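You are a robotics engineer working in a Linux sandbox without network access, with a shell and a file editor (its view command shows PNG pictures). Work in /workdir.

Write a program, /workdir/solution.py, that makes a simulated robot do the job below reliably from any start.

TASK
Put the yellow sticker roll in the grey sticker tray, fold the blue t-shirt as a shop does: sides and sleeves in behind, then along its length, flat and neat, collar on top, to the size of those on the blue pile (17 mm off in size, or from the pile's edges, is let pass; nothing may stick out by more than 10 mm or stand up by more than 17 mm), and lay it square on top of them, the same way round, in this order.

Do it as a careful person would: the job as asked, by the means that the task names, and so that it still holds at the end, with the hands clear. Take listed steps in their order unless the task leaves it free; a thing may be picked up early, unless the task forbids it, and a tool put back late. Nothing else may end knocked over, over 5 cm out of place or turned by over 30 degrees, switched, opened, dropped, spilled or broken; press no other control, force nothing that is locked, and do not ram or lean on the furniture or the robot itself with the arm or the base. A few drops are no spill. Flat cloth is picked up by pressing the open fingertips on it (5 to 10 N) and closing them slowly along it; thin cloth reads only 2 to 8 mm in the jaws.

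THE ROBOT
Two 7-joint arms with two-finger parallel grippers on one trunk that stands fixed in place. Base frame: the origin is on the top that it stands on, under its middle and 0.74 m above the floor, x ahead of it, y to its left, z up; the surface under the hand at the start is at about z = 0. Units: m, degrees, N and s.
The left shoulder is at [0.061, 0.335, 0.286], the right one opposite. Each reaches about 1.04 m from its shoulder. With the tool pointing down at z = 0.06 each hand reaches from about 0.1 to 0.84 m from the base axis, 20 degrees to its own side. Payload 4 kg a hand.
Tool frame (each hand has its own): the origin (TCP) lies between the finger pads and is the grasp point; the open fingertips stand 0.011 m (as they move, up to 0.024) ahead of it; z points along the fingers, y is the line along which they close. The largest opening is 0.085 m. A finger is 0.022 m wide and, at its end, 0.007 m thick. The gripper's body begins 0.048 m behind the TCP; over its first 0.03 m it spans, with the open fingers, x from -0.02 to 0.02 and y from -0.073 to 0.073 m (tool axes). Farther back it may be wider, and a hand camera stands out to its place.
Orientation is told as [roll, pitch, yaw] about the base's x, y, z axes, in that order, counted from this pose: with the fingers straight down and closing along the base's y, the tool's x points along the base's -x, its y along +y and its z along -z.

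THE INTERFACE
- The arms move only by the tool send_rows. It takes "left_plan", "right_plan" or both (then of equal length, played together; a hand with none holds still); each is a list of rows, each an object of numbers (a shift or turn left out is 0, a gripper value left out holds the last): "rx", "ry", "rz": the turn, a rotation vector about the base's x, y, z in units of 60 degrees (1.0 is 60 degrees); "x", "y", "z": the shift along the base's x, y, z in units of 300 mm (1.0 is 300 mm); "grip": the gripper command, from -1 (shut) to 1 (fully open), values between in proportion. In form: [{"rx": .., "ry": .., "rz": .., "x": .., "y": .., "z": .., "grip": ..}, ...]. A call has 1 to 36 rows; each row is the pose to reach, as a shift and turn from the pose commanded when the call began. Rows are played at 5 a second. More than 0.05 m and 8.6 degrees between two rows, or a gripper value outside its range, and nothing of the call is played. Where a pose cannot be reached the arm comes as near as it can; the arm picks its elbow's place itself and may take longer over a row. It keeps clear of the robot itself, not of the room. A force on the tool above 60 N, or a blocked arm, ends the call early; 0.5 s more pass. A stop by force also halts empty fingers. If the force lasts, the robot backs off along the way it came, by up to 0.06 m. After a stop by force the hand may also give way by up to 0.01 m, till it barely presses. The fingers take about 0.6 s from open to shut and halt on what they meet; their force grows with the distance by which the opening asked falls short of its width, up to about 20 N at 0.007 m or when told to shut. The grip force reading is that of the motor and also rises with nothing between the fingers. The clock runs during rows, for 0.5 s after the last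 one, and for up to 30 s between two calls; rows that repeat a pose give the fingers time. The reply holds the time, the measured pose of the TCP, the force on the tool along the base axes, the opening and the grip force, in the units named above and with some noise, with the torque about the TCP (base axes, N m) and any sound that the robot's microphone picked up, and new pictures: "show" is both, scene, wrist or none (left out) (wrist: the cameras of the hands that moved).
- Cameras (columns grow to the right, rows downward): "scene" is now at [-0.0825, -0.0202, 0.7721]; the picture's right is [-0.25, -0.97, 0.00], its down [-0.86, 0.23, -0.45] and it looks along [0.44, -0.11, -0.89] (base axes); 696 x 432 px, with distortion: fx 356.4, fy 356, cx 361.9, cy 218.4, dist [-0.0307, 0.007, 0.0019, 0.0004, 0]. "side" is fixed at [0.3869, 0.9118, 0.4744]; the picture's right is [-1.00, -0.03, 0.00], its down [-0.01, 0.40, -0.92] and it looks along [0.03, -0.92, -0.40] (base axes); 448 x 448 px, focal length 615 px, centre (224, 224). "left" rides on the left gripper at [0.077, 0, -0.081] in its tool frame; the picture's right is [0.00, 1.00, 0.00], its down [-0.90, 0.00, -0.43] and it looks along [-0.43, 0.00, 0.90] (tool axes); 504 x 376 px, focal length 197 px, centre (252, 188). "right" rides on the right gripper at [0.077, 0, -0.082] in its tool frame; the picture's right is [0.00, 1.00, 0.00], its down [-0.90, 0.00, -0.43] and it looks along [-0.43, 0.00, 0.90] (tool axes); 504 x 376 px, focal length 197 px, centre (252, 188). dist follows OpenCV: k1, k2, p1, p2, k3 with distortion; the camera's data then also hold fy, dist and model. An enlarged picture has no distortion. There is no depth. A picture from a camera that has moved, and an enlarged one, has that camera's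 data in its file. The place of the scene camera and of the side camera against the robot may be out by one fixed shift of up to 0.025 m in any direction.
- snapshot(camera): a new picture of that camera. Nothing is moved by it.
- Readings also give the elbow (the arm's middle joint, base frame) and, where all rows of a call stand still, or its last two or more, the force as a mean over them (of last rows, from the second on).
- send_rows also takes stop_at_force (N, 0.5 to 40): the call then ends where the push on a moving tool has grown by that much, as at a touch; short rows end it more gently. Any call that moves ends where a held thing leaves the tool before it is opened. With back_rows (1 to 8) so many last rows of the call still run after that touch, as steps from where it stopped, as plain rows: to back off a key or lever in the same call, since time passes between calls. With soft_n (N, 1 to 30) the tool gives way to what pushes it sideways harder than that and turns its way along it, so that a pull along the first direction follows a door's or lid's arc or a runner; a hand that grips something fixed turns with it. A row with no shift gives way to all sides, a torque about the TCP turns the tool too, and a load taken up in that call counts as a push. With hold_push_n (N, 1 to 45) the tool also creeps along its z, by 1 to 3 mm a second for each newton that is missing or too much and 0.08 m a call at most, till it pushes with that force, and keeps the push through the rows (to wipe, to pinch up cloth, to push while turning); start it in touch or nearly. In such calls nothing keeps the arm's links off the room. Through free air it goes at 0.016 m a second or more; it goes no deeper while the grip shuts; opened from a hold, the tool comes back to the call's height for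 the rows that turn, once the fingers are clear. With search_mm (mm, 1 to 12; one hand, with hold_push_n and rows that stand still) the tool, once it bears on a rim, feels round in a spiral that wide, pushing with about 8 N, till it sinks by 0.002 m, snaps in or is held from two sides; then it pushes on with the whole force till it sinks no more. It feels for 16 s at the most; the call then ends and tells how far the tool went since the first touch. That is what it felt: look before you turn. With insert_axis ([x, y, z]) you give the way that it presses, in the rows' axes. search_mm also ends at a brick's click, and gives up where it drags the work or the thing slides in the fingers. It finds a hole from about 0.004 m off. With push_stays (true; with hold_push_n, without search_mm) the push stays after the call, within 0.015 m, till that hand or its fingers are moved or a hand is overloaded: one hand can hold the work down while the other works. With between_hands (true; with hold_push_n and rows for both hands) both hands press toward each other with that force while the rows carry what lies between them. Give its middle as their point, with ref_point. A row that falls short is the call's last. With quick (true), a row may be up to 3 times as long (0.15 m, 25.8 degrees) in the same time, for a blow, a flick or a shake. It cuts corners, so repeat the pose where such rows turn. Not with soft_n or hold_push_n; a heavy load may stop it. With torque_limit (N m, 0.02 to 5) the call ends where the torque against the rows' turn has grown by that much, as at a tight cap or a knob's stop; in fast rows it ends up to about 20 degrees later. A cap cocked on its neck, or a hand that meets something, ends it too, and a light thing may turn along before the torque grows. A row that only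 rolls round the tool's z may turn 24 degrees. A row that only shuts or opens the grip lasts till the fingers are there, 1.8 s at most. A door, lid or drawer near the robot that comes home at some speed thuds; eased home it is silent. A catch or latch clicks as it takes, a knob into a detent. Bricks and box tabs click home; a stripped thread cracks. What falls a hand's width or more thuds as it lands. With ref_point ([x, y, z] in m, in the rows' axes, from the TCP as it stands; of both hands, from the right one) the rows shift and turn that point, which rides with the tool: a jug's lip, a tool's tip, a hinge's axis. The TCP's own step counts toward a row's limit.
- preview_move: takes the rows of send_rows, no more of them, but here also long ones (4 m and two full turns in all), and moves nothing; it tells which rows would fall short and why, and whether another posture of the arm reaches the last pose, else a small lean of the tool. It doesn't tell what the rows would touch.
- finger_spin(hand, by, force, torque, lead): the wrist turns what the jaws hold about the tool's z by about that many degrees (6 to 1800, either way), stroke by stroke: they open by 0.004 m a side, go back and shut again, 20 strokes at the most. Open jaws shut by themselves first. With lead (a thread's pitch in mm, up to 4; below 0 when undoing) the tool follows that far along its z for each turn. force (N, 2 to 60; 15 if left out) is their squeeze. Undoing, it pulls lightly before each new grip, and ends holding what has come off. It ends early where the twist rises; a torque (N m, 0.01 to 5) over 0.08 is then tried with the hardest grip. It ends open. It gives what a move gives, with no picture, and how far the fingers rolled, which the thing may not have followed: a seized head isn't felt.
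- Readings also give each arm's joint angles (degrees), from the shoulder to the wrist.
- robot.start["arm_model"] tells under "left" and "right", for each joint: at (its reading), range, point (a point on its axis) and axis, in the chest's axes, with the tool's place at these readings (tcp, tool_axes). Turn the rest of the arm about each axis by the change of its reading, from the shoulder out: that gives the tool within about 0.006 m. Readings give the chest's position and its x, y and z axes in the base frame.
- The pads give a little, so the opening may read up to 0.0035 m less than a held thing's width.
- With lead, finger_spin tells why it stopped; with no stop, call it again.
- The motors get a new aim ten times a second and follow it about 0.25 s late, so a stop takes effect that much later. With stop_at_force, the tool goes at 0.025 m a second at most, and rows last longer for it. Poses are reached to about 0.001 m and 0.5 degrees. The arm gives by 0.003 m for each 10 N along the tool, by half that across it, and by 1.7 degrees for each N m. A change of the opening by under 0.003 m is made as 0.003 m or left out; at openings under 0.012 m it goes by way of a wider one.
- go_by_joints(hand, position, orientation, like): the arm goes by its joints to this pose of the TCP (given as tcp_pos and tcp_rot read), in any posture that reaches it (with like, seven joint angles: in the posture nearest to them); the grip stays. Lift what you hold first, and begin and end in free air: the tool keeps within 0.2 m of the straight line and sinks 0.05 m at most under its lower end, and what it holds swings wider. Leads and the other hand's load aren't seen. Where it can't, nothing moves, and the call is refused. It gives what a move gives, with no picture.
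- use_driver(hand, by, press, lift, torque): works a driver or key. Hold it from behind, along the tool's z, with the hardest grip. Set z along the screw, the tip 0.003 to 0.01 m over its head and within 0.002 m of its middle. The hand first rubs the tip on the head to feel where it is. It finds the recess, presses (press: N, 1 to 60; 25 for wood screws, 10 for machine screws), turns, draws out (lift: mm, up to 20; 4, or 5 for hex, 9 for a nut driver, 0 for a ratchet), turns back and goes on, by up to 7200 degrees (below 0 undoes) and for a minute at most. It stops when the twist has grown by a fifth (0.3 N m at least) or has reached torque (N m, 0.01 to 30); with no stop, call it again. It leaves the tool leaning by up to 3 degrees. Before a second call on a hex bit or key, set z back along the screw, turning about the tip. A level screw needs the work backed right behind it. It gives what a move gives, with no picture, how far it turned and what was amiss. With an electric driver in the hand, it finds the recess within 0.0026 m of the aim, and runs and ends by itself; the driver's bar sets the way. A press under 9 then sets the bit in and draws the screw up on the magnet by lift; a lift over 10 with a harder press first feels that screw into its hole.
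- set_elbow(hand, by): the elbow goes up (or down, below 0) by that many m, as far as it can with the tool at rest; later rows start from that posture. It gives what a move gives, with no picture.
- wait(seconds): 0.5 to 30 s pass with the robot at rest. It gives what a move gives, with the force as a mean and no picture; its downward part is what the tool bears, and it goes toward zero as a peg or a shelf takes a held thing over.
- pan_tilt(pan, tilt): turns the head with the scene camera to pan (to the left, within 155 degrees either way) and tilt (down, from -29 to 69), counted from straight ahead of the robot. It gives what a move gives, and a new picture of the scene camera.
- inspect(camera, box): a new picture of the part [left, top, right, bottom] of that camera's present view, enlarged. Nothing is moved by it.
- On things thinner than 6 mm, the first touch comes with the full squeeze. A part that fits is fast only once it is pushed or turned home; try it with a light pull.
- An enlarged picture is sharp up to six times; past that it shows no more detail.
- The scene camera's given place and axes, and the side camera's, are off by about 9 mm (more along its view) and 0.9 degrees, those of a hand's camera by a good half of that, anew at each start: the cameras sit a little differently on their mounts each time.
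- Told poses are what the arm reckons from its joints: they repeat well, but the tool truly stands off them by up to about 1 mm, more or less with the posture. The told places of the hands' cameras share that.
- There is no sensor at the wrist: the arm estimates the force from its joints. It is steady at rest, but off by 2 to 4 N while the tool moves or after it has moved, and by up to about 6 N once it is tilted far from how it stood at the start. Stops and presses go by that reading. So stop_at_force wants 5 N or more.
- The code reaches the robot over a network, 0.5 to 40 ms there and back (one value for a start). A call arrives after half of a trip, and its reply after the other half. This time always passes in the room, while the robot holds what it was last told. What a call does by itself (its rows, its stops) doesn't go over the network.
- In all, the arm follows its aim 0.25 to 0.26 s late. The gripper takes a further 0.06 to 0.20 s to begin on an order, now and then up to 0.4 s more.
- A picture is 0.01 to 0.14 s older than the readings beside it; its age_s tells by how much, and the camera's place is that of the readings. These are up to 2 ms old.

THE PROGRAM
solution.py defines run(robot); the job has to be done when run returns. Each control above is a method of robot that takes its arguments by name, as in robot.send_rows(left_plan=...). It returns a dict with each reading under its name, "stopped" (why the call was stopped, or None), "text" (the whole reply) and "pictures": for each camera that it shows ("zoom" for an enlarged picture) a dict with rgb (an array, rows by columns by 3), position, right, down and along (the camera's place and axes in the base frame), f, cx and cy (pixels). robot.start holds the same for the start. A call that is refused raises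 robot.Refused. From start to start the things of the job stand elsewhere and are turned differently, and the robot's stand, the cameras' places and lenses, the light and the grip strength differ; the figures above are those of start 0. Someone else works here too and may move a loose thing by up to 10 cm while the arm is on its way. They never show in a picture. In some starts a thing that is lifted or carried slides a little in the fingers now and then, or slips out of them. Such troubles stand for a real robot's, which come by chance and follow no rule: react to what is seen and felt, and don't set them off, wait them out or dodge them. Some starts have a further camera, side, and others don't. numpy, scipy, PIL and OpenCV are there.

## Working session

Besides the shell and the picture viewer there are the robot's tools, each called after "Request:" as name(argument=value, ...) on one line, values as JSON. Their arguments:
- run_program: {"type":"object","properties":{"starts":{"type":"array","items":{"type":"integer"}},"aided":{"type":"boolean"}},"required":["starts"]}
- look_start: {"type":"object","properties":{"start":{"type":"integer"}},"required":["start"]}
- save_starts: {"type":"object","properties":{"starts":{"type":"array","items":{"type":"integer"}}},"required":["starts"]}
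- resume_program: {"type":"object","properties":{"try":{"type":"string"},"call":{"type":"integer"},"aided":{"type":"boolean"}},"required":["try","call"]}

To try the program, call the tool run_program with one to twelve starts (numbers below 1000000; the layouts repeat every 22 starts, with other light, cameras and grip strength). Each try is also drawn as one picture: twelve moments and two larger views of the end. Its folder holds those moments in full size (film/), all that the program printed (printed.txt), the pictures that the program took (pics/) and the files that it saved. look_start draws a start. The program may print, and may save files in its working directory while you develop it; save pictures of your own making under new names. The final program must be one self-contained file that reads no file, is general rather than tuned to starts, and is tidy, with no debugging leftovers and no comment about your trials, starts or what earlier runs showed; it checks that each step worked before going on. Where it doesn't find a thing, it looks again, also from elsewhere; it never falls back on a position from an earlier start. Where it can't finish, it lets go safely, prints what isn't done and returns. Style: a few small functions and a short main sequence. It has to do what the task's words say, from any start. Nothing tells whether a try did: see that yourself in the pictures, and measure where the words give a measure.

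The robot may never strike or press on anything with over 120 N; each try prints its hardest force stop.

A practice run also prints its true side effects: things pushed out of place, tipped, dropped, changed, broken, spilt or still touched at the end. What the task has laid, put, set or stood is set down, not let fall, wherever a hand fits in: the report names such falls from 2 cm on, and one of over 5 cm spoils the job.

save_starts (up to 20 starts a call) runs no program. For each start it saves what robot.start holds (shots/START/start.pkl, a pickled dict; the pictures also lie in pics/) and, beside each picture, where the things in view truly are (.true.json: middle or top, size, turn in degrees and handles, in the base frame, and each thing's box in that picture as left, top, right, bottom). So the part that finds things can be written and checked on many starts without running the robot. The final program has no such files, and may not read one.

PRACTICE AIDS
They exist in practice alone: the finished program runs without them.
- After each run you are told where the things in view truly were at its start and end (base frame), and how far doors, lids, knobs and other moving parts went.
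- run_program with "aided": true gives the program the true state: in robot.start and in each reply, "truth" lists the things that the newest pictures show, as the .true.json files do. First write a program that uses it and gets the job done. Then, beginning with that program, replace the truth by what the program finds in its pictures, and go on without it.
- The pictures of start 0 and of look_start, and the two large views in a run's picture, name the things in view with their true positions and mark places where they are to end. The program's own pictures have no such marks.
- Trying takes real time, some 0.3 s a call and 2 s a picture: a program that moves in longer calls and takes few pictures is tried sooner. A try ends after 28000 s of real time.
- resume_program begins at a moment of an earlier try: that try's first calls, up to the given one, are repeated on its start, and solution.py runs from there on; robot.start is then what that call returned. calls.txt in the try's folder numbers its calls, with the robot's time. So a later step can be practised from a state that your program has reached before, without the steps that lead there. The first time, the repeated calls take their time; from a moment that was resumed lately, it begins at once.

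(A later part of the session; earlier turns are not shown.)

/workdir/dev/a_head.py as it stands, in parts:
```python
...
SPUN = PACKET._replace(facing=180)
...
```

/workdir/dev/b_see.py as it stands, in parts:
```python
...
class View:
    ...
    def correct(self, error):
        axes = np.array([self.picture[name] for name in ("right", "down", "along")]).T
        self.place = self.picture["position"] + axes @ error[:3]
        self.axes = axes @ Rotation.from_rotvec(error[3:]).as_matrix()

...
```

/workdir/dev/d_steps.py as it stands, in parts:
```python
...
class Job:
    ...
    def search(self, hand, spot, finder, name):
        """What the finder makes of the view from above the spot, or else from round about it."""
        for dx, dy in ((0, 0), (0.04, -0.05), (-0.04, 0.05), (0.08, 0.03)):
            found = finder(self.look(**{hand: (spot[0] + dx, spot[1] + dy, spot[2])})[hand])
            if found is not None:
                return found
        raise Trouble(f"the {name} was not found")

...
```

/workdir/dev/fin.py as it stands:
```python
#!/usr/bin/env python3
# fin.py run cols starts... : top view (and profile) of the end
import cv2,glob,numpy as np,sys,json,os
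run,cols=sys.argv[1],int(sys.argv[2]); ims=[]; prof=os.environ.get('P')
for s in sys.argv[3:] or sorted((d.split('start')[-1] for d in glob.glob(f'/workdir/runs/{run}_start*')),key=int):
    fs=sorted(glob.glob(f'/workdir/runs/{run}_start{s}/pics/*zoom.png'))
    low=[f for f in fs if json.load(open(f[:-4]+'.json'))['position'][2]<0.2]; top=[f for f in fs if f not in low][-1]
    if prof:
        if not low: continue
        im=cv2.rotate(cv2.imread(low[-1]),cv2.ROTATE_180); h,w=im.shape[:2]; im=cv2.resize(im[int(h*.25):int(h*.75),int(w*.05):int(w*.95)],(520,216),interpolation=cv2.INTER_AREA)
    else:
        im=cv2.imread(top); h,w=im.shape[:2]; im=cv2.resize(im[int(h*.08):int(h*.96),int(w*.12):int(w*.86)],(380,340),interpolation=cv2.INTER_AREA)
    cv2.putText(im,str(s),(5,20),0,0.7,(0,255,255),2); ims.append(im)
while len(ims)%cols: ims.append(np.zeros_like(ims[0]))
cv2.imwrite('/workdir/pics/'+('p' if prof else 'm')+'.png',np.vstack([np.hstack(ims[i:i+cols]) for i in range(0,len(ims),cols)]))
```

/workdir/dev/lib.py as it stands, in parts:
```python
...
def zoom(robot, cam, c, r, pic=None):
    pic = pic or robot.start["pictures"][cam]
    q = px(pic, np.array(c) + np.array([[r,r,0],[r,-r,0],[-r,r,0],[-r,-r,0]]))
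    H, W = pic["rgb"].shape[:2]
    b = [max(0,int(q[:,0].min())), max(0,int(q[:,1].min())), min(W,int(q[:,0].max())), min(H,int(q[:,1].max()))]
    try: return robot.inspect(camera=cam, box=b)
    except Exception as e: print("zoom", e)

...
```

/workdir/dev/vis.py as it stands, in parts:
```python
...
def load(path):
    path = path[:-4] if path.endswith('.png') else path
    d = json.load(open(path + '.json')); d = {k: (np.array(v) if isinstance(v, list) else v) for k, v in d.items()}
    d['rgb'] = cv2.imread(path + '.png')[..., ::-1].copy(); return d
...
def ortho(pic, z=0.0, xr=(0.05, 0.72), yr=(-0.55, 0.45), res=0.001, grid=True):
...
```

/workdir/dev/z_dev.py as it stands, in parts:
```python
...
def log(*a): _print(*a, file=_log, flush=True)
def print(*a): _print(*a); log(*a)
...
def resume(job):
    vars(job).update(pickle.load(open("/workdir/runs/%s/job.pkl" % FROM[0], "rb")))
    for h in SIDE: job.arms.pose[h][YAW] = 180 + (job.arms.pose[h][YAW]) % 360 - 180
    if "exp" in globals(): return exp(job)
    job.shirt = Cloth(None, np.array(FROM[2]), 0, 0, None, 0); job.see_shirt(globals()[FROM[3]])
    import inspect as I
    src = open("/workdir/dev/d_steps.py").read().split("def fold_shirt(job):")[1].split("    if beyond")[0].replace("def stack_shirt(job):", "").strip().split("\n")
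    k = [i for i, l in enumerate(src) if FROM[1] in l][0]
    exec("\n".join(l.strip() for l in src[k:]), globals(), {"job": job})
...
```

Request:
run_program(starts=[88,89,90,91,92,93,94,95,96,97,98,99], aided=true)

```text
start 88: the program ran to its end; ended at 234 s after 107 calls; force stops 0; side effects: none; picture: runs/025_start88/film.png
truly, at the start (base frame, m): yellow sticker roll middle [0.539, 0.252, 0.054], turned 94.0 degrees; day tray top [0.266, 0.289, 0.004], turned 103.0 degrees; blue t-shirt middle [0.389, -0.1, 0.002], its own corners (two of the hem, then the upper outer ends) [[0.62, 0.067, 0.002], [0.62, -0.266, 0.002], [0.274, -0.352, 0.003], [0.274, 0.152, 0.003]], the middle of its top edge [0.186, -0.1, 0.002], 100% lying open; folded blue t-shirt middle [0.513, 0.246, 0.031], turned 95.0 degrees; folded blue t-shirt middle [0.511, 0.251, 0.01], turned 93.0 degrees; grey sticker tray middle [0.266, 0.289, 0.011], turned 103.0 degrees; pliers middle [0.27, 0.588, 0.068], turned 170.0 degrees
truly, at the end (base frame, m): yellow sticker roll middle [0.267, 0.289, 0.016], turned 92.0 degrees; day tray top [0.266, 0.289, 0.004], turned 103.0 degrees; blue t-shirt middle [0.526, 0.247, 0.052], its own corners (two of the hem, then the upper outer ends) [[0.443, 0.203, 0.055], [0.436, 0.276, 0.051], [0.497, 0.199, 0.051], [0.494, 0.291, 0.055]], the middle of its top edge [0.416, 0.231, 0.043], 28% lying open; folded blue t-shirt middle [0.513, 0.246, 0.031], turned 95.0 degrees; folded blue t-shirt middle [0.511, 0.251, 0.01], turned 93.0 degrees; grey sticker tray middle [0.266, 0.289, 0.011], turned 103.0 degrees

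start 89: the program ran to its end; ended at 227 s after 107 calls; force stops 0; side effects: none; picture: runs/025_start89/film.png
truly, at the start (base frame, m): yellow sticker roll middle [0.475, 0.289, 0.054], turned 96.0 degrees; day tray top [0.227, 0.338, 0.004], turned 99.0 degrees; blue t-shirt middle [0.372, -0.134, 0.002], its own corners (two of the hem, then the upper outer ends) [[0.596, 0.042, 0.002], [0.611, -0.29, 0.002], [0.268, -0.391, 0.003], [0.246, 0.113, 0.003]], the middle of its top edge [0.169, -0.143, 0.002], 100% lying open; folded blue t-shirt middle [0.449, 0.281, 0.031], turned 98.0 degrees; folded blue t-shirt middle [0.447, 0.285, 0.01], turned 95.0 degrees; grey sticker tray middle [0.227, 0.338, 0.011], turned 99.0 degrees; pliers middle [0.22, 0.588, 0.068], turned 170.0 degrees
truly, at the end (base frame, m): yellow sticker roll middle [0.227, 0.341, 0.016], turned 105.0 degrees; day tray top [0.227, 0.338, 0.004], turned 99.0 degrees; blue t-shirt middle [0.456, 0.284, 0.052], its own corners (two of the hem, then the upper outer ends) [[0.374, 0.237, 0.052], [0.363, 0.306, 0.05], [0.431, 0.226, 0.051], [0.423, 0.337, 0.055]], the middle of its top edge [0.345, 0.266, 0.043], 28% lying open; folded blue t-shirt middle [0.449, 0.281, 0.031], turned 98.0 degrees; folded blue t-shirt middle [0.447, 0.285, 0.01], turned 95.0 degrees; grey sticker tray middle [0.227, 0.338, 0.011], turned 99.0 degrees

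start 90: the program ran to its end; ended at 229 s after 107 calls; force stops 0; side effects: none; picture: runs/025_start90/film.png
truly, at the start (base frame, m): yellow sticker roll middle [0.531, 0.292, 0.054], turned 93.0 degrees; day tray top [0.185, 0.23, 0.004], turned 97.0 degrees; blue t-shirt middle [0.363, -0.133, 0.002], its own corners (two of the hem, then the upper outer ends) [[0.591, 0.038, 0.002], [0.598, -0.295, 0.002], [0.253, -0.388, 0.003], [0.243, 0.117, 0.003]], the middle of its top edge [0.16, -0.137, 0.002], 100% lying open; folded blue t-shirt middle [0.505, 0.286, 0.031], turned 94.0 degrees; folded blue t-shirt middle [0.503, 0.292, 0.01], turned 91.0 degrees; grey sticker tray middle [0.185, 0.23, 0.011], turned 97.0 degrees; pliers middle [0.27, 0.588, 0.068], turned 170.0 degrees
truly, at the end (base frame, m): yellow sticker roll middle [0.181, 0.23, 0.016], turned 57.0 degrees; day tray top [0.184, 0.23, 0.004], turned 97.0 degrees; blue t-shirt middle [0.515, 0.286, 0.052], its own corners (two of the hem, then the upper outer ends) [[0.425, 0.24, 0.052], [0.419, 0.319, 0.053], [0.49, 0.229, 0.051], [0.482, 0.335, 0.058]], the middle of its top edge [0.403, 0.283, 0.043], 28% lying open; folded blue t-shirt middle [0.505, 0.286, 0.031], turned 94.0 degrees; folded blue t-shirt middle [0.503, 0.292, 0.01], turned 91.0 degrees

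start 91: the program ran to its end; ended at 233 s after 107 calls; force stops 0; side effects: none; picture: runs/025_start91/film.png
truly, at the start (base frame, m): yellow sticker roll middle [0.532, 0.219, 0.054], turned 94.0 degrees; day tray top [0.222, 0.251, 0.004], turned 120.0 degrees; blue t-shirt middle [0.362, -0.177, 0.002], its own corners (two of the hem, then the upper outer ends) [[0.601, -0.021, 0.002], [0.585, -0.354, 0.002], [0.235, -0.423, 0.003], [0.259, 0.081, 0.003]], the middle of its top edge [0.159, -0.167, 0.002], 100% lying open; folded blue t-shirt middle [0.506, 0.212, 0.031], turned 95.0 degrees; folded blue t-shirt middle [0.504, 0.217, 0.01], turned 93.0 degrees; grey sticker tray middle [0.222, 0.251, 0.011], turned 120.0 degrees; pliers middle [0.27, 0.538, 0.068], turned 170.0 degrees
truly, at the end (base frame, m): yellow sticker roll middle [0.218, 0.253, 0.016], turned 80.0 degrees; day tray top [0.222, 0.251, 0.004], turned 120.0 degrees; blue t-shirt middle [0.504, 0.214, 0.052], its own corners (two of the hem, then the upper outer ends) [[0.417, 0.18, 0.054], [0.407, 0.243, 0.05], [0.475, 0.158, 0.052], [0.477, 0.262, 0.056]], the middle of its top edge [0.395, 0.195, 0.041], 27% lying open; folded blue t-shirt middle [0.506, 0.212, 0.031], turned 95.0 degrees; folded blue t-shirt middle [0.504, 0.217, 0.01], turned 93.0 degrees; grey sticker tray middle [0.222, 0.251, 0.011], turned 120.0 degrees

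start 92: the program ran to its end; ended at 232 s after 108 calls; force stops 0; side effects: none; picture: runs/025_start92/film.png
truly, at the start (base frame, m): yellow sticker roll middle [0.495, 0.292, 0.054], turned 88.0 degrees; day tray top [0.207, 0.333, 0.004], turned 68.0 degrees; blue t-shirt middle [0.342, -0.145, 0.002], its own corners (two of the hem, then the upper outer ends) [[0.573, 0.022, 0.002], [0.574, -0.311, 0.002], [0.228, -0.397, 0.003], [0.227, 0.107, 0.003]], the middle of its top edge [0.139, -0.145, 0.002], 100% lying open; folded blue t-shirt middle [0.469, 0.288, 0.031], turned 89.0 degrees; folded blue t-shirt middle [0.47, 0.298, 0.01], turned 87.0 degrees; pliers middle [0.22, 0.588, 0.068], turned 170.0 degrees; grey sticker tray middle [0.207, 0.333, 0.011], turned 68.0 degrees
truly, at the end (base frame, m): yellow sticker roll middle [0.203, 0.335, 0.016], turned 94.0 degrees; day tray top [0.207, 0.333, 0.004], turned 68.0 degrees; blue t-shirt middle [0.477, 0.288, 0.052], its own corners (two of the hem, then the upper outer ends) [[0.385, 0.267, 0.051], [0.382, 0.328, 0.05], [0.442, 0.242, 0.051], [0.448, 0.344, 0.056]], the middle of its top edge [0.365, 0.292, 0.043], 28% lying open; folded blue t-shirt middle [0.469, 0.288, 0.031], turned 89.0 degrees; folded blue t-shirt middle [0.47, 0.298, 0.01], turned 87.0 degrees; grey sticker tray middle [0.207, 0.333, 0.011], turned 68.0 degrees

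start 93: the program ran to its end; ended at 231 s after 107 calls; force stops 0; side effects: none; picture: runs/025_start93/film.png
truly, at the start (base frame, m): yellow sticker roll middle [0.531, 0.257, 0.054], turned 87.0 degrees; day tray top [0.271, 0.249, 0.004], turned 77.0 degrees; blue t-shirt middle [0.377, -0.14, 0.002], its own corners (two of the hem, then the upper outer ends) [[0.623, 0.004, 0.002], [0.592, -0.328, 0.002], [0.239, -0.381, 0.003], [0.286, 0.121, 0.003]], the middle of its top edge [0.175, -0.122, 0.002], 100% lying open; folded blue t-shirt middle [0.504, 0.253, 0.031], turned 88.0 degrees; folded blue t-shirt middle [0.506, 0.264, 0.01], turned 86.0 degrees; grey sticker tray middle [0.271, 0.249, 0.011], turned 77.0 degrees; pliers middle [0.27, 0.588, 0.068], turned 170.0 degrees
truly, at the end (base frame, m): yellow sticker roll middle [0.271, 0.252, 0.016], turned 75.0 degrees; day tray top [0.271, 0.249, 0.004], turned 77.0 degrees; blue t-shirt middle [0.514, 0.254, 0.052], its own corners (two of the hem, then the upper outer ends) [[0.421, 0.211, 0.051], [0.425, 0.293, 0.051], [0.476, 0.199, 0.051], [0.486, 0.31, 0.056]], the middle of its top edge [0.399, 0.26, 0.043], 29% lying open; folded blue t-shirt middle [0.504, 0.253, 0.031], turned 88.0 degrees; folded blue t-shirt middle [0.506, 0.264, 0.01], turned 86.0 degrees; grey sticker tray middle [0.271, 0.249, 0.011], turned 77.0 degrees

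start 94: the program ran to its end; ended at 236 s after 107 calls; force stops 0; side effects: none; picture: runs/025_start94/film.png
truly, at the start (base frame, m): yellow sticker roll middle [0.493, 0.213, 0.054], turned 91.0 degrees; day tray top [0.238, 0.244, 0.004], turned 76.0 degrees; blue t-shirt middle [0.313, -0.14, 0.002], its own corners (two of the hem, then the upper outer ends) [[0.528, 0.046, 0.002], [0.559, -0.285, 0.002], [0.222, -0.402, 0.003], [0.176, 0.1, 0.003]], the middle of its top edge [0.111, -0.159, 0.002], 100% lying open; folded blue t-shirt middle [0.467, 0.208, 0.031], turned 92.0 degrees; folded blue t-shirt middle [0.468, 0.216, 0.01], turned 89.0 degrees; grey sticker tray middle [0.238, 0.244, 0.011], turned 76.0 degrees; pliers middle [0.22, 0.588, 0.068], turned 170.0 degrees
truly, at the end (base frame, m): yellow sticker roll middle [0.234, 0.246, 0.016], turned 79.0 degrees; day tray top [0.238, 0.244, 0.004], turned 76.0 degrees; blue t-shirt middle [0.479, 0.204, 0.052], its own corners (two of the hem, then the upper outer ends) [[0.378, 0.174, 0.054], [0.38, 0.239, 0.051], [0.443, 0.151, 0.051], [0.456, 0.267, 0.056]], the middle of its top edge [0.368, 0.198, 0.044], 27% lying open; folded blue t-shirt middle [0.467, 0.208, 0.031], turned 92.0 degrees; folded blue t-shirt middle [0.468, 0.216, 0.01], turned 89.0 degrees; grey sticker tray middle [0.238, 0.244, 0.011], turned 76.0 degrees

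start 95: the program ran to its end; ended at 233 s after 107 calls; force stops 0; side effects: none; picture: runs/025_start95/film.png
truly, at the start (base frame, m): yellow sticker roll middle [0.52, 0.193, 0.054], turned 79.0 degrees; day tray top [0.176, 0.225, 0.004], turned 82.0 degrees; blue t-shirt middle [0.38, -0.191, 0.002], its own corners (two of the hem, then the upper outer ends) [[0.629, -0.051, 0.002], [0.592, -0.382, 0.002], [0.238, -0.429, 0.003], [0.294, 0.072, 0.003]], the middle of its top edge [0.178, -0.169, 0.002], 100% lying open; folded blue t-shirt middle [0.493, 0.193, 0.031], turned 80.0 degrees; folded blue t-shirt middle [0.496, 0.205, 0.01], turned 77.0 degrees; grey sticker tray middle [0.176, 0.225, 0.011], turned 82.0 degrees; pliers middle [0.27, 0.538, 0.068], turned 170.0 degrees
truly, at the end (base frame, m): yellow sticker roll middle [0.174, 0.228, 0.016], turned 53.0 degrees; day tray top [0.176, 0.225, 0.004], turned 82.0 degrees; blue t-shirt middle [0.502, 0.196, 0.052], its own corners (two of the hem, then the upper outer ends) [[0.401, 0.18, 0.055], [0.417, 0.247, 0.052], [0.462, 0.157, 0.052], [0.487, 0.252, 0.057]], the middle of its top edge [0.394, 0.21, 0.043], 28% lying open; folded blue t-shirt middle [0.493, 0.193, 0.031], turned 80.0 degrees; folded blue t-shirt middle [0.496, 0.205, 0.01], turned 77.0 degrees

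start 96: the program ran to its end; ended at 233 s after 108 calls; force stops 0; side effects: none; picture: runs/025_start96/film.png
truly, at the start (base frame, m): yellow sticker roll middle [0.523, 0.24, 0.054], turned 93.0 degrees; day tray top [0.195, 0.247, 0.004], turned 87.0 degrees; blue t-shirt middle [0.389, -0.193, 0.002], its own corners (two of the hem, then the upper outer ends) [[0.631, -0.042, 0.002], [0.609, -0.374, 0.002], [0.257, -0.437, 0.003], [0.291, 0.067, 0.003]], the middle of its top edge [0.187, -0.179, 0.002], 100% lying open; folded blue t-shirt middle [0.497, 0.234, 0.031], turned 94.0 degrees; folded blue t-shirt middle [0.496, 0.24, 0.01], turned 91.0 degrees; grey sticker tray middle [0.195, 0.247, 0.011], turned 87.0 degrees; pliers middle [0.27, 0.538, 0.068], turned 170.0 degrees
truly, at the end (base frame, m): yellow sticker roll middle [0.195, 0.245, 0.016], turned 71.0 degrees; day tray top [0.195, 0.247, 0.004], turned 87.0 degrees; blue t-shirt middle [0.509, 0.233, 0.052], its own corners (two of the hem, then the upper outer ends) [[0.416, 0.197, 0.051], [0.414, 0.263, 0.049], [0.481, 0.184, 0.053], [0.487, 0.286, 0.056]], the middle of its top edge [0.399, 0.217, 0.043], 28% lying open; folded blue t-shirt middle [0.498, 0.233, 0.031], turned 94.0 degrees; folded blue t-shirt middle [0.496, 0.24, 0.01], turned 91.0 degrees

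start 97: the program ran to its end; ended at 232 s after 107 calls; force stops 0; side effects: none; picture: runs/025_start97/film.png
truly, at the start (base frame, m): yellow sticker roll middle [0.529, 0.233, 0.054], turned 97.0 degrees; day tray top [0.268, 0.227, 0.004], turned 106.0 degrees; blue t-shirt middle [0.369, -0.179, 0.002], its own corners (two of the hem, then the upper outer ends) [[0.591, -0.001, 0.002], [0.609, -0.333, 0.002], [0.268, -0.438, 0.003], [0.241, 0.066, 0.003]], the middle of its top edge [0.166, -0.19, 0.002], 100% lying open; folded blue t-shirt middle [0.504, 0.225, 0.031], turned 99.0 degrees; folded blue t-shirt middle [0.502, 0.228, 0.01], turned 96.0 degrees; grey sticker tray middle [0.268, 0.227, 0.011], turned 106.0 degrees; pliers middle [0.27, 0.538, 0.068], turned 170.0 degrees
truly, at the end (base frame, m): yellow sticker roll middle [0.265, 0.227, 0.016], turned 82.0 degrees; day tray top [0.268, 0.227, 0.004], turned 106.0 degrees; blue t-shirt middle [0.504, 0.225, 0.051], its own corners (two of the hem, then the upper outer ends) [[0.412, 0.171, 0.051], [0.402, 0.248, 0.052], [0.481, 0.163, 0.051], [0.483, 0.274, 0.056]], the middle of its top edge [0.394, 0.209, 0.044], 28% lying open; folded blue t-shirt middle [0.504, 0.225, 0.031], turned 99.0 degrees; folded blue t-shirt middle [0.502, 0.228, 0.01], turned 96.0 degrees; grey sticker tray middle [0.268, 0.227, 0.011], turned 106.0 degrees

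start 98: the program ran to its end; ended at 236 s after 107 calls; force stops 0; side effects: none; picture: runs/025_start98/film.png
truly, at the start (base frame, m): yellow sticker roll middle [0.542, 0.221, 0.054], turned 88.0 degrees; day tray top [0.245, 0.208, 0.004], turned 88.0 degrees; blue t-shirt middle [0.331, -0.171, 0.002], its own corners (two of the hem, then the upper outer ends) [[0.559, 0.0, 0.002], [0.566, -0.332, 0.002], [0.222, -0.426, 0.003], [0.211, 0.079, 0.003]], the middle of its top edge [0.128, -0.175, 0.002], 100% lying open; folded blue t-shirt middle [0.516, 0.217, 0.031], turned 90.0 degrees; folded blue t-shirt middle [0.517, 0.226, 0.01], turned 87.0 degrees; grey sticker tray middle [0.245, 0.208, 0.011], turned 88.0 degrees; pliers middle [0.27, 0.538, 0.068], turned 170.0 degrees
truly, at the end (base frame, m): yellow sticker roll middle [0.245, 0.207, 0.016], turned 67.0 degrees; day tray top [0.245, 0.208, 0.004], turned 88.0 degrees; blue t-shirt middle [0.526, 0.219, 0.052], its own corners (two of the hem, then the upper outer ends) [[0.425, 0.189, 0.048], [0.43, 0.256, 0.05], [0.497, 0.173, 0.052], [0.501, 0.274, 0.055]], the middle of its top edge [0.416, 0.213, 0.043], 27% lying open; folded blue t-shirt middle [0.516, 0.217, 0.031], turned 90.0 degrees; folded blue t-shirt middle [0.517, 0.226, 0.01], turned 87.0 degrees; grey sticker tray middle [0.245, 0.208, 0.011], turned 88.0 degrees

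start 99: the program ran to its end; ended at 231 s after 107 calls; force stops 0; side effects: none; picture: runs/025_start99/film.png
truly, at the start (base frame, m): yellow sticker roll middle [0.522, 0.201, 0.054], turned 97.0 degrees; day tray top [0.216, 0.253, 0.004], turned 69.0 degrees; blue t-shirt middle [0.406, -0.174, 0.002], its own corners (two of the hem, then the upper outer ends) [[0.636, -0.006, 0.002], [0.639, -0.339, 0.002], [0.293, -0.427, 0.003], [0.289, 0.077, 0.003]], the middle of its top edge [0.203, -0.175, 0.002], 100% lying open; folded blue t-shirt middle [0.497, 0.193, 0.031], turned 98.0 degrees; folded blue t-shirt middle [0.495, 0.196, 0.01], turned 95.0 degrees; grey sticker tray middle [0.216, 0.253, 0.011], turned 69.0 degrees; pliers middle [0.27, 0.538, 0.068], turned 170.0 degrees
truly, at the end (base frame, m): yellow sticker roll middle [0.215, 0.254, 0.016], turned 84.0 degrees; day tray top [0.216, 0.253, 0.004], turned 69.0 degrees; blue t-shirt middle [0.501, 0.193, 0.052], its own corners (two of the hem, then the upper outer ends) [[0.418, 0.136, 0.051], [0.407, 0.219, 0.051], [0.472, 0.132, 0.052], [0.467, 0.239, 0.056]], the middle of its top edge [0.389, 0.169, 0.043], 28% lying open; folded blue t-shirt middle [0.497, 0.193, 0.031], turned 98.0 degrees; folded blue t-shirt middle [0.495, 0.196, 0.01], turned 95.0 degrees; grey sticker tray middle [0.216, 0.253, 0.011], turned 69.0 degrees
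```

```bash
cd /workdir; python3 dev/sm.py 025; python3 dev/fin.py 025 4
```

```text
88  top 74>69 neck [2,-6] near [[13,-93],[7,85]] far [[214,-91],[207,93]] hem [26,25] | pileerr [0,1] 0.9 over [-2,2,3,-3] | spun 175.2 [0.2325, 0.0922, 0.003] elb (-0.329, 1)
89  top 74>68 neck [-6,0] near [[5,-86],[-2,87]] far [[211,-85],[197,98]] hem [19,18] | pileerr [1,4] -0.6 over [5,-2,0,1] | spun 175.2 [0.2337, 0.0922, 0.0041] elb (-0.318, 6)
90  top 72>69 neck [-2,4] near [[10,-93],[3,87]] far [[212,-92],[210,85]] hem [16,16] | pileerr [-1,3] 0.0 over [0,0,2,-2] | spun 174.4 [0.2314, 0.0928, 0.0034] elb (-0.32, 6)
91  top 77>67 neck [-13,-7] near [[-1,-94],[-3,89]] far [[189,-85],[191,93]] hem [8,4] | pileerr [0,1] 0.6 over [6,-10,0,5] | spun 175.5 [0.2327, 0.0912, 0.0048] elb (-0.332, 63)
92  top 76>72 neck [-5,2] near [[1,-85],[8,89]] far [[195,-92],[209,87]] hem [16,12] | pileerr [0,2] 0.2 over [1,-1,3,-1] | spun 175.3 [0.231, 0.0909, 0.0033] elb (-0.331, 31)
        !! stopped in row 2 (left hand): the held thing left the tool; the commanded pose is now the measured one
93  top 76>71 neck [-6,3] near [[8,-89],[1,89]] far [[211,-88],[203,96]] hem [18,19] | pileerr [2,4] -0.1 over [2,0,4,-1] | spun 174.2 [0.2345, 0.093, 0.0035] elb (-0.326, 1)
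94  top 76>71 neck [0,-7] near [[7,-89],[15,91]] far [[205,-95],[214,81]] hem [9,14] | pileerr [1,2] 0.2 over [-2,1,4,-4] | spun 174.1 [0.2292, 0.0919, 0.0063] elb (-0.341, 31)
95  top 76>68 neck [-1,0] near [[10,-92],[8,94]] far [[204,-88],[207,99]] hem [11,15] | pileerr [1,2] 0.3 over [-3,-3,-2,3] | spun 175.0 [0.2303, 0.0936, 0.0042] elb (-0.362, 1)
96  top 77>69 neck [0,-9] near [[9,-94],[11,93]] far [[209,-93],[201,92]] hem [15,18] | pileerr [0,3] 0.0 over [-4,-2,2,-3] | spun 177.2 [0.2291, 0.0927, 0.0067] elb (-0.331, 63)
        !! stopped in row 2 (left hand): the held thing left the tool; the commanded pose is now the measured one
97  top 78>69 neck [-12,1] near [[3,-94],[-1,92]] far [[201,-92],[196,94]] hem [0,2] | pileerr [1,3] -0.7 over [9,-10,2,-2] | spun 174.7 [0.2278, 0.0925, 0.004] elb (-0.327, 31)
98  top 74>68 neck [0,-4] near [[8,-92],[10,91]] far [[206,-90],[210,93]] hem [8,14] | pileerr [0,1] -0.1 over [-1,-1,1,0] | spun 175.7 [0.2317, 0.0927, 0.0064] elb (-0.342, 31)
99  top 76>68 neck [-11,-9] near [[6,-94],[-7,85]] far [[201,-88],[195,97]] hem [13,14] | pileerr [-3,3] 0.1 over [8,-6,4,-1] | spun 174.3 [0.2313, 0.0936, 0.0052] elb (-0.373, 1)
```

View /workdir/pics/m.png

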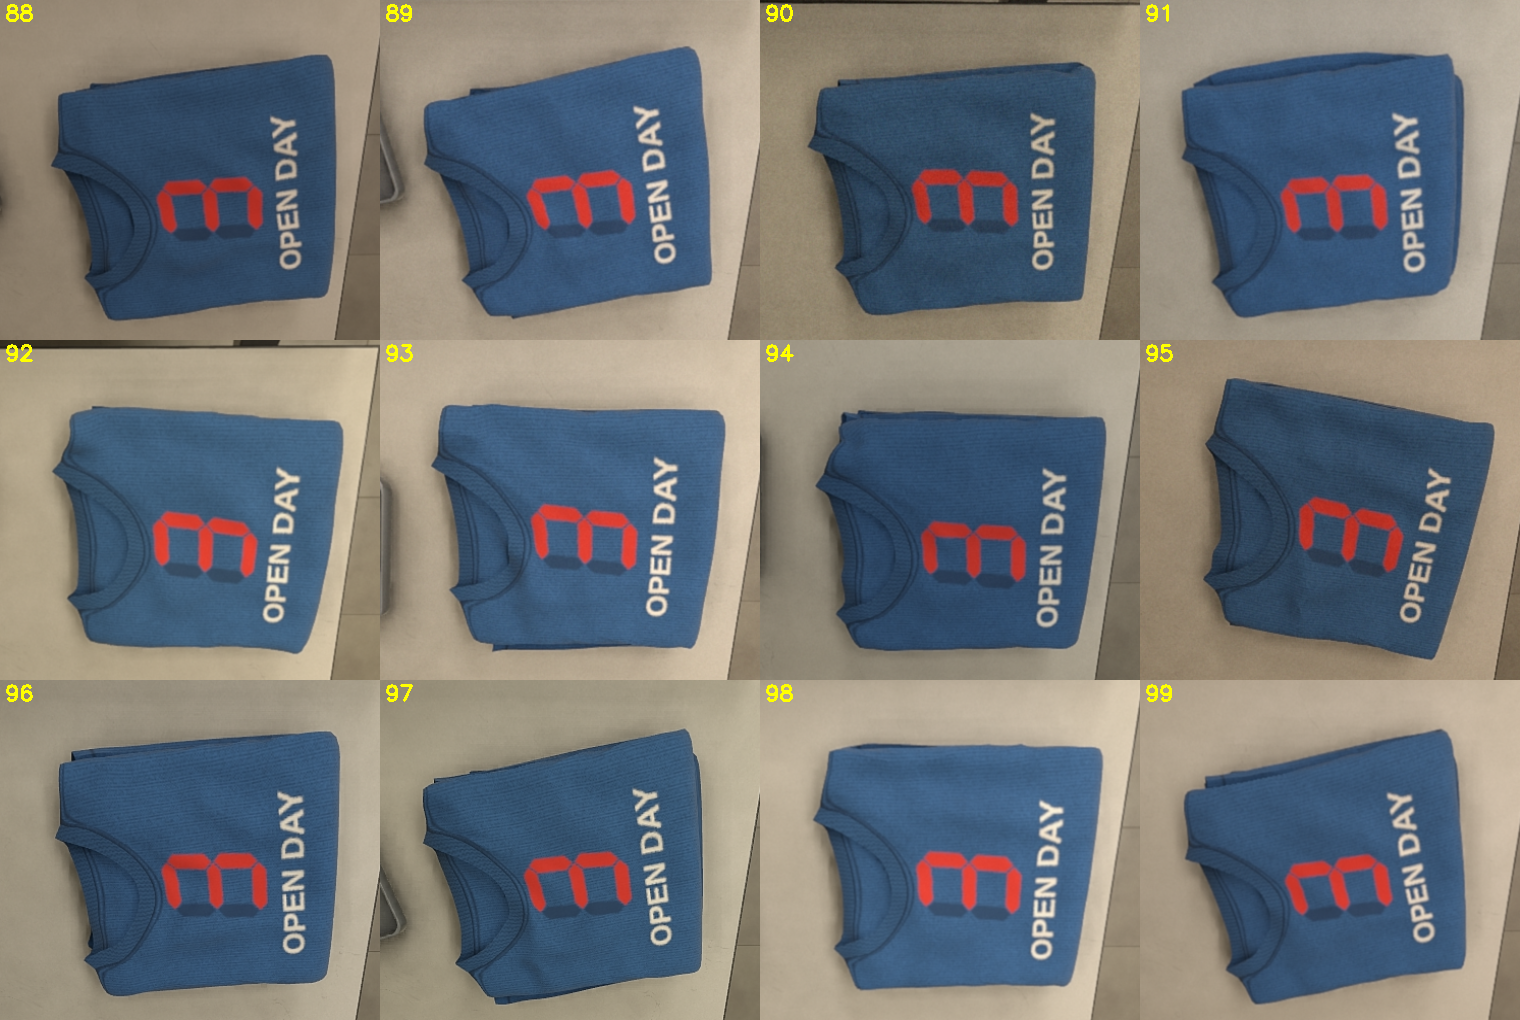

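```bash
cd /workdir; cat > dev/t5.py <<'EOF'
import sys,glob,re,json,numpy as np
rows=[]
for run in sys.argv[1:]:
  for d in sorted(glob.glob(f'/workdir/runs/{run}_start*'),key=lambda d:int(d.split('start')[-1])):
    T=open(d+'/log.txt').read(); L=T.split('\n')
    if '>> pat_flat' not in T: continue
    def truth(l):
        m=re.match(r'\s*TRUTH top (\S+) neck (\S+) corners (\S+) hem (\S+)',l); return [np.array(json.loads(g)) for g in m.groups()]
    P=[json.loads(l.split('PILETRUE')[1]) for l in L if 'PILETRUE' in l]; P=[p for p in P if p['centre'][2]>0.02][0]
    a=np.radians(P['yaw']-90); R=np.array([[np.cos(a),-np.sin(a)],[np.sin(a),np.cos(a)]]); c=np.array(P['centre'][:2])*1000
    own=lambda p:(np.atleast_2d(p)[:,:2]-c)@R+[99.5,0]
    top,neck,cor,hem=truth([l for l in L if 'TRUTH' in l][-1]); k=own(cor)
    pe=re.search(r'PILE (\[.*\]) (\S+)',T); pl=np.array(json.loads(pe.group(1))); perr=own(pl[:2]*1000)[0]
    i=[j for j,l in enumerate(L) if 'SEEN SPUN' in l][-1]; sp=L[i].split(); seen=np.array(json.loads(sp[2])); Lp=float(sp[4].strip('[,'))
    t=truth(L[i+1]); 
    lay=T.split('>> lay_on_pile')[-1].split('>> pat_flat')[0].split('\n')
    ws=[re.findall(r'w=(\S+)',l) for l in lay]; ws=[np.round(np.array(w,float)*1000,1).tolist() for w in ws if len(w)==2]
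    Fs=[[json.loads(f)[2] for f in re.findall(r'F=(\[.*?\])',l)] for l in lay]; Fs=[f for f in Fs if len(f)==2]
    print(d[-2:],'neck %3d far %3d hem %3d'%(own(neck)[0,0]-perr[0],k[k[:,0]>100,0].mean()-perr[0],own(hem)[:,0].mean()-perr[0]),'L',Lp,'neckerr',seen[0]-t[1][0],'hemin',(t[1][0]-t[3][:,0]).tolist(),'top',pe.group(2),'w',ws[1],ws[3],ws[5],'Fz',Fs[0],Fs[1])
EOF
python3 dev/t5.py 023 025; sed -n '/>> lay_on_pile/,/>> pat_flat/p' runs/025_start91/log.txt | cut -c1-220
```

```text
66 neck   1 far 203 hem  11 L 0.2193 neckerr -5 hemin [37, 21] top 0.04 w [7.3, 6.3] [6.6, 5.3] [6.6, 3.5] Fz [5.0, 6.0] [6.0, 9.0]
67 neck  -3 far 201 hem   6 L 0.2256 neckerr -5 hemin [35, 24] top 0.041 w [8.1, 8.4] [7.6, 7.6] [7.6, 7.3] Fz [6.0, 8.0] [7.0, 7.0]
68 neck  -7 far 202 hem   0 L 0.2285 neckerr -2 hemin [33, 31] top 0.044 w [10.3, 14.1] [7.9, 10.3] [7.9, 9.7] Fz [6.0, 8.0] [7.0, 13.0]
69 neck  -2 far 202 hem   8 L 0.2286 neckerr -3 hemin [39, 31] top 0.046 w [8.1, 8.4] [7.5, 7.5] [7.5, 6.9] Fz [9.0, 10.0] [8.0, 12.0]
70 neck   8 far 206 hem  10 L 0.2232 neckerr -4 hemin [29, 25] top 0.041 w [7.6, 7.9] [7.2, 6.8] [6.8, 6.8] Fz [4.0, 8.0] [7.0, 9.0]
71 neck   0 far 202 hem   6 L 0.2245 neckerr -2 hemin [34, 27] top 0.039 w [8.0, 7.2] [8.0, 6.7] [7.7, 6.4] Fz [5.0, 7.0] [7.0, 10.0]
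72 neck   0 far 208 hem  13 L 0.2259 neckerr -2 hemin [36, 29] top 0.041 w [8.1, 4.9] [7.5, 4.1] [6.7, 3.5] Fz [3.0, 8.0] [7.0, 10.0]
73 neck  -5 far 204 hem  12 L 0.2318 neckerr -1 hemin [42, 42] top 0.042 w [8.9, 10.3] [7.9, 9.2] [7.9, 8.9] Fz [4.0, 8.0] [7.0, 11.0]
74 neck  20 far 216 hem  16 L 0.2201 neckerr -4 hemin [27, 22] top 0.032 w [4.0, 8.1] [3.6, 4.8] [3.2, 4.8] Fz [7.0, 6.0] [9.0, 8.0]
75 neck  13 far 210 hem   3 L 0.2255 neckerr -2 hemin [25, 29] top 0.045 w [8.0, 6.4] [6.8, 6.0] [6.0, 5.6] Fz [3.0, 8.0] [5.0, 9.0]
76 neck  11 far 208 hem   7 L 0.2241 neckerr -4 hemin [32, 23] top 0.04 w [6.4, 6.8] [5.5, 5.3] [5.3, 4.4] Fz [4.0, 6.0] [6.0, 10.0]
77 neck  -3 far 200 hem   4 L 0.2281 neckerr -1 hemin [38, 31] top 0.044 w [8.4, 10.0] [7.6, 8.4] [7.2, 8.4] Fz [4.0, 4.0] [7.0, 10.0]
88 neck   1 far 210 hem  25 L 0.2325 neckerr -1 hemin [47, 42] top 0.043 w [7.2, 8.7] [6.8, 8.0] [6.5, 8.0] Fz [6.0, 8.0] [10.0, 9.0]
89 neck  -6 far 202 hem  17 L 0.2337 neckerr -4 hemin [50, 39] top 0.042 w [9.4, 9.7] [8.3, 8.3] [8.3, 8.3] Fz [4.0, 8.0] [6.0, 11.0]
90 neck  -1 far 211 hem  16 L 0.2314 neckerr -4 hemin [46, 46] top 0.042 w [9.7, 11.2] [8.0, 8.7] [8.0, 8.4] Fz [5.0, 8.0] [6.0, 9.0]
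91 neck -12 far 190 hem   5 L 0.2327 neckerr -2 hemin [44, 42] top 0.043 w [7.3, 10.5] [6.3, 9.1] [6.3, 8.8] Fz [5.0, 5.0] [8.0, 9.0]
92 neck  -4 far 201 hem  13 L 0.231 neckerr -3 hemin [48, 38] top 0.043 w [8.7, 8.7] [6.8, 7.7] [6.5, 7.7] Fz [5.0, 6.0] [8.0, 10.0]
93 neck  -7 far 204 hem  16 L 0.2345 neckerr -4 hemin [50, 41] top 0.042 w [14.1, 10.8] [8.4, 7.9] [7.9, 7.9] Fz [7.0, 9.0] [7.0, 9.0]
94 neck   0 far 209 hem  10 L 0.2292 neckerr 0 hemin [39, 37] top 0.043 w [6.4, 9.9] [5.9, 8.8] [5.3, 8.4] Fz [6.0, 6.0] [6.0, 12.0]
95 neck  -1 far 204 hem  12 L 0.2303 neckerr -1 hemin [42, 37] top 0.043 w [7.2, 8.0] [6.8, 7.6] [6.8, 7.6] Fz [6.0, 9.0] [6.0, 7.0]
96 neck   0 far 204 hem  16 L 0.2291 neckerr -2 hemin [38, 42] top 0.043 w [19.2, 8.0] [7.7, 7.7] [7.0, 7.0] Fz [6.0, 7.0] [4.0, 12.0]
97 neck -12 far 198 hem   0 L 0.2278 neckerr -4 hemin [39, 32] top 0.045 w [8.0, 7.7] [7.0, 7.0] [7.0, 6.4] Fz [6.0, 6.0] [8.0, 8.0]
98 neck   0 far 209 hem  11 L 0.2317 neckerr -2 hemin [39, 42] top 0.044 w [7.2, 8.4] [6.4, 8.0] [6.4, 7.6] Fz [4.0, 7.0] [6.0, 11.0]
99 neck  -7 far 201 hem  16 L 0.2313 neckerr -3 hemin [44, 36] top 0.039 w [8.4, 8.8] [8.0, 8.0] [7.7, 7.7] Fz [6.0, 10.0] [5.0, 14.0]
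>> lay_on_pile
70 t=173.9 l [0.512, 0.164, 0.33] F=[0.0, -2.0, 2.0] w=0.0851 J=[9, 24, -17, 71, 7, 84, -116]
71 t=175.9 r [0.483, -0.141, 0.138] F=[0.0, 0.0, -0.0] w=0.0644 J=[33, 33, 19, 96, -19, 56, -99]
72 t=178.8 l [0.493, -0.0, 0.023] F=[0.0, -2.0, 5.0] w=0.0648 J=[24, 52, -17, 83, 11, 47, -128] r [0.482, -0.14, 0.022] F=[-1.0, -0.0, 5.0] w=0.0651 J=[30, 44, 15, 101, -25, 40, -93]
73 t=180.8 l [0.468, 0.001, 0.03] F=[-1.0, -4.0, 8.0] w=0.0073 J=[23, 53, -19, 80, 8, 55, -126] r [0.457, -0.138, 0.03] F=[1.0, -0.0, 9.0] w=0.0105 J=[29, 45, 14, 98, -24, 49, -94]
74 t=181.5 l [0.463, 0.003, 0.041] F=[-2.0, -2.0, -1.0] w=0.0066 J=[23, 52, -19, 81, 7, 56, -126] r [0.452, -0.139, 0.04] F=[0.0, -0.0, -1.0] w=0.0091 J=[29, 43, 15, 99, -24, 49, -94]
75 t=184.4 l [0.363, 0.011, 0.276] F=[-1.0, -2.0, 0.0] w=0.0063 J=[27, 19, -23, 90, 5, 68, -136] r [0.352, -0.13, 0.274] F=[0.0, -0.0, 0.0] w=0.0091 J=[48, 6, 18, 106, -6, 65, -121]
76 t=188.2 l [0.644, 0.299, 0.246] F=[-1.0, -1.0, 1.0] w=0.0063 J=[-6, 25, -13, 92, 9, 37, -106] r [0.658, 0.158, 0.244] F=[-2.0, 1.0, -0.0] w=0.0091 J=[49, 54, 19, 38, -4, 66, -124]
77 t=191.0 l [0.468, 0.281, 0.118] F=[-0.0, -1.0, 1.0] w=0.0063 J=[-7, 28, -15, 110, 5, 41, -105] r [0.482, 0.14, 0.117] F=[1.0, 1.0, -1.0] w=0.0088 J=[51, 51, 11, 62, -13, 64, -123]
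78 t=191.9 l [0.468, 0.281, 0.117] F=[-0.0, -1.0, 1.0] w=0.0224 J=[-7, 28, -15, 110, 5, 41, -105] r [0.482, 0.14, 0.116] F=[-0.0, 0.0, -0.0] w=0.0220 J=[51, 51, 11, 62, -13, 65, -123]
79 t=193.3 l [0.433, 0.278, 0.164] F=[-1.0, -3.0, 1.0] w=0.0455 J=[-8, 28, -16, 99, 1, 64, -103] r [0.447, 0.137, 0.163] F=[-1.0, -1.0, -0.0] w=0.0451 J=[47, 54, 7, 48, -17, 87, -123]
80 t=196.2 r [0.4, -0.271, 0.27] F=[-0.0, 2.0, -2.0] w=0.0847 J=[18, 7, 10, 105, -1, 66, -53]
  TRUTH top 0.077 neck [396,196,44] corners [[397,292,48],[412,115,67],[605,140,61],[586,315,43]] hem [[416,179,58],[408,243,50]]
>> pat_flat
```

```bash
cd /workdir; cat > dev/ortho.py <<'EOF'
#!/usr/bin/env python3
# ortho.py run starts...: last left zoom rectified on the level z=0.058 in the true pile's frame, with the pile's box
import cv2,glob,numpy as np,sys,json,re
run=sys.argv[1]; ims=[]
for s in sys.argv[2:]:
    d=f'/workdir/runs/{run}_start{s}'
    f=[f for f in sorted(glob.glob(d+'/pics/*zoom.png')) if json.load(open(f[:-4]+'.json'))['position'][2]>0.2][-1]
    c=json.load(open(f[:-4]+'.json')); im=cv2.imread(f)
    import pickle; J=pickle.load(open(d+'/job.pkl','rb')); e=J['error']['left']; pile=J['pile']
    from scipy.spatial.transform import Rotation as R
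    A=np.array([c[k] for k in('right','down','along')]).T; p=np.array(c['position'])+A@e[:3]; A=A@R.from_rotvec(e[3:]).as_matrix()
    k=2000; U,V=np.meshgrid(np.arange(-0.04,0.24,1/k),np.arange(0.12,-0.12,-1/k)); ca,sa=np.cos(pile[2]),np.sin(pile[2])
    P=np.stack([pile[0]+U*ca-V*sa,pile[1]+U*sa+V*ca,np.full_like(U,0.056)],-1); r=(P-p)@A
    px=(np.array([c['cx'],c['cy']])-0.5+c['f']*r[...,:2]/r[...,2:]).astype(np.float32)
    o=cv2.remap(im,px,None,cv2.INTER_LINEAR); o=np.clip(o*1.3,0,255).astype(np.uint8)
    q=lambda u,v:(int((u+0.04)*k),int((0.12-v)*k))
    cv2.rectangle(o,q(-0.015,0.0945),q(0.214,-0.0945),(0,255,255),1); cv2.putText(o,s,(5,20),0,0.7,(0,255,255),2); ims.append(o)
n=3 if len(ims)!=4 else 2
while len(ims)%n: ims.append(np.zeros_like(ims[0]))
cv2.imwrite('/workdir/pics/o.png',np.vstack([np.hstack(ims[i:i+n]) for i in range(0,len(ims),n)]))
EOF
python3 dev/ortho.py 025 91 99 96 97 88 90
```

```text
(no output)
```

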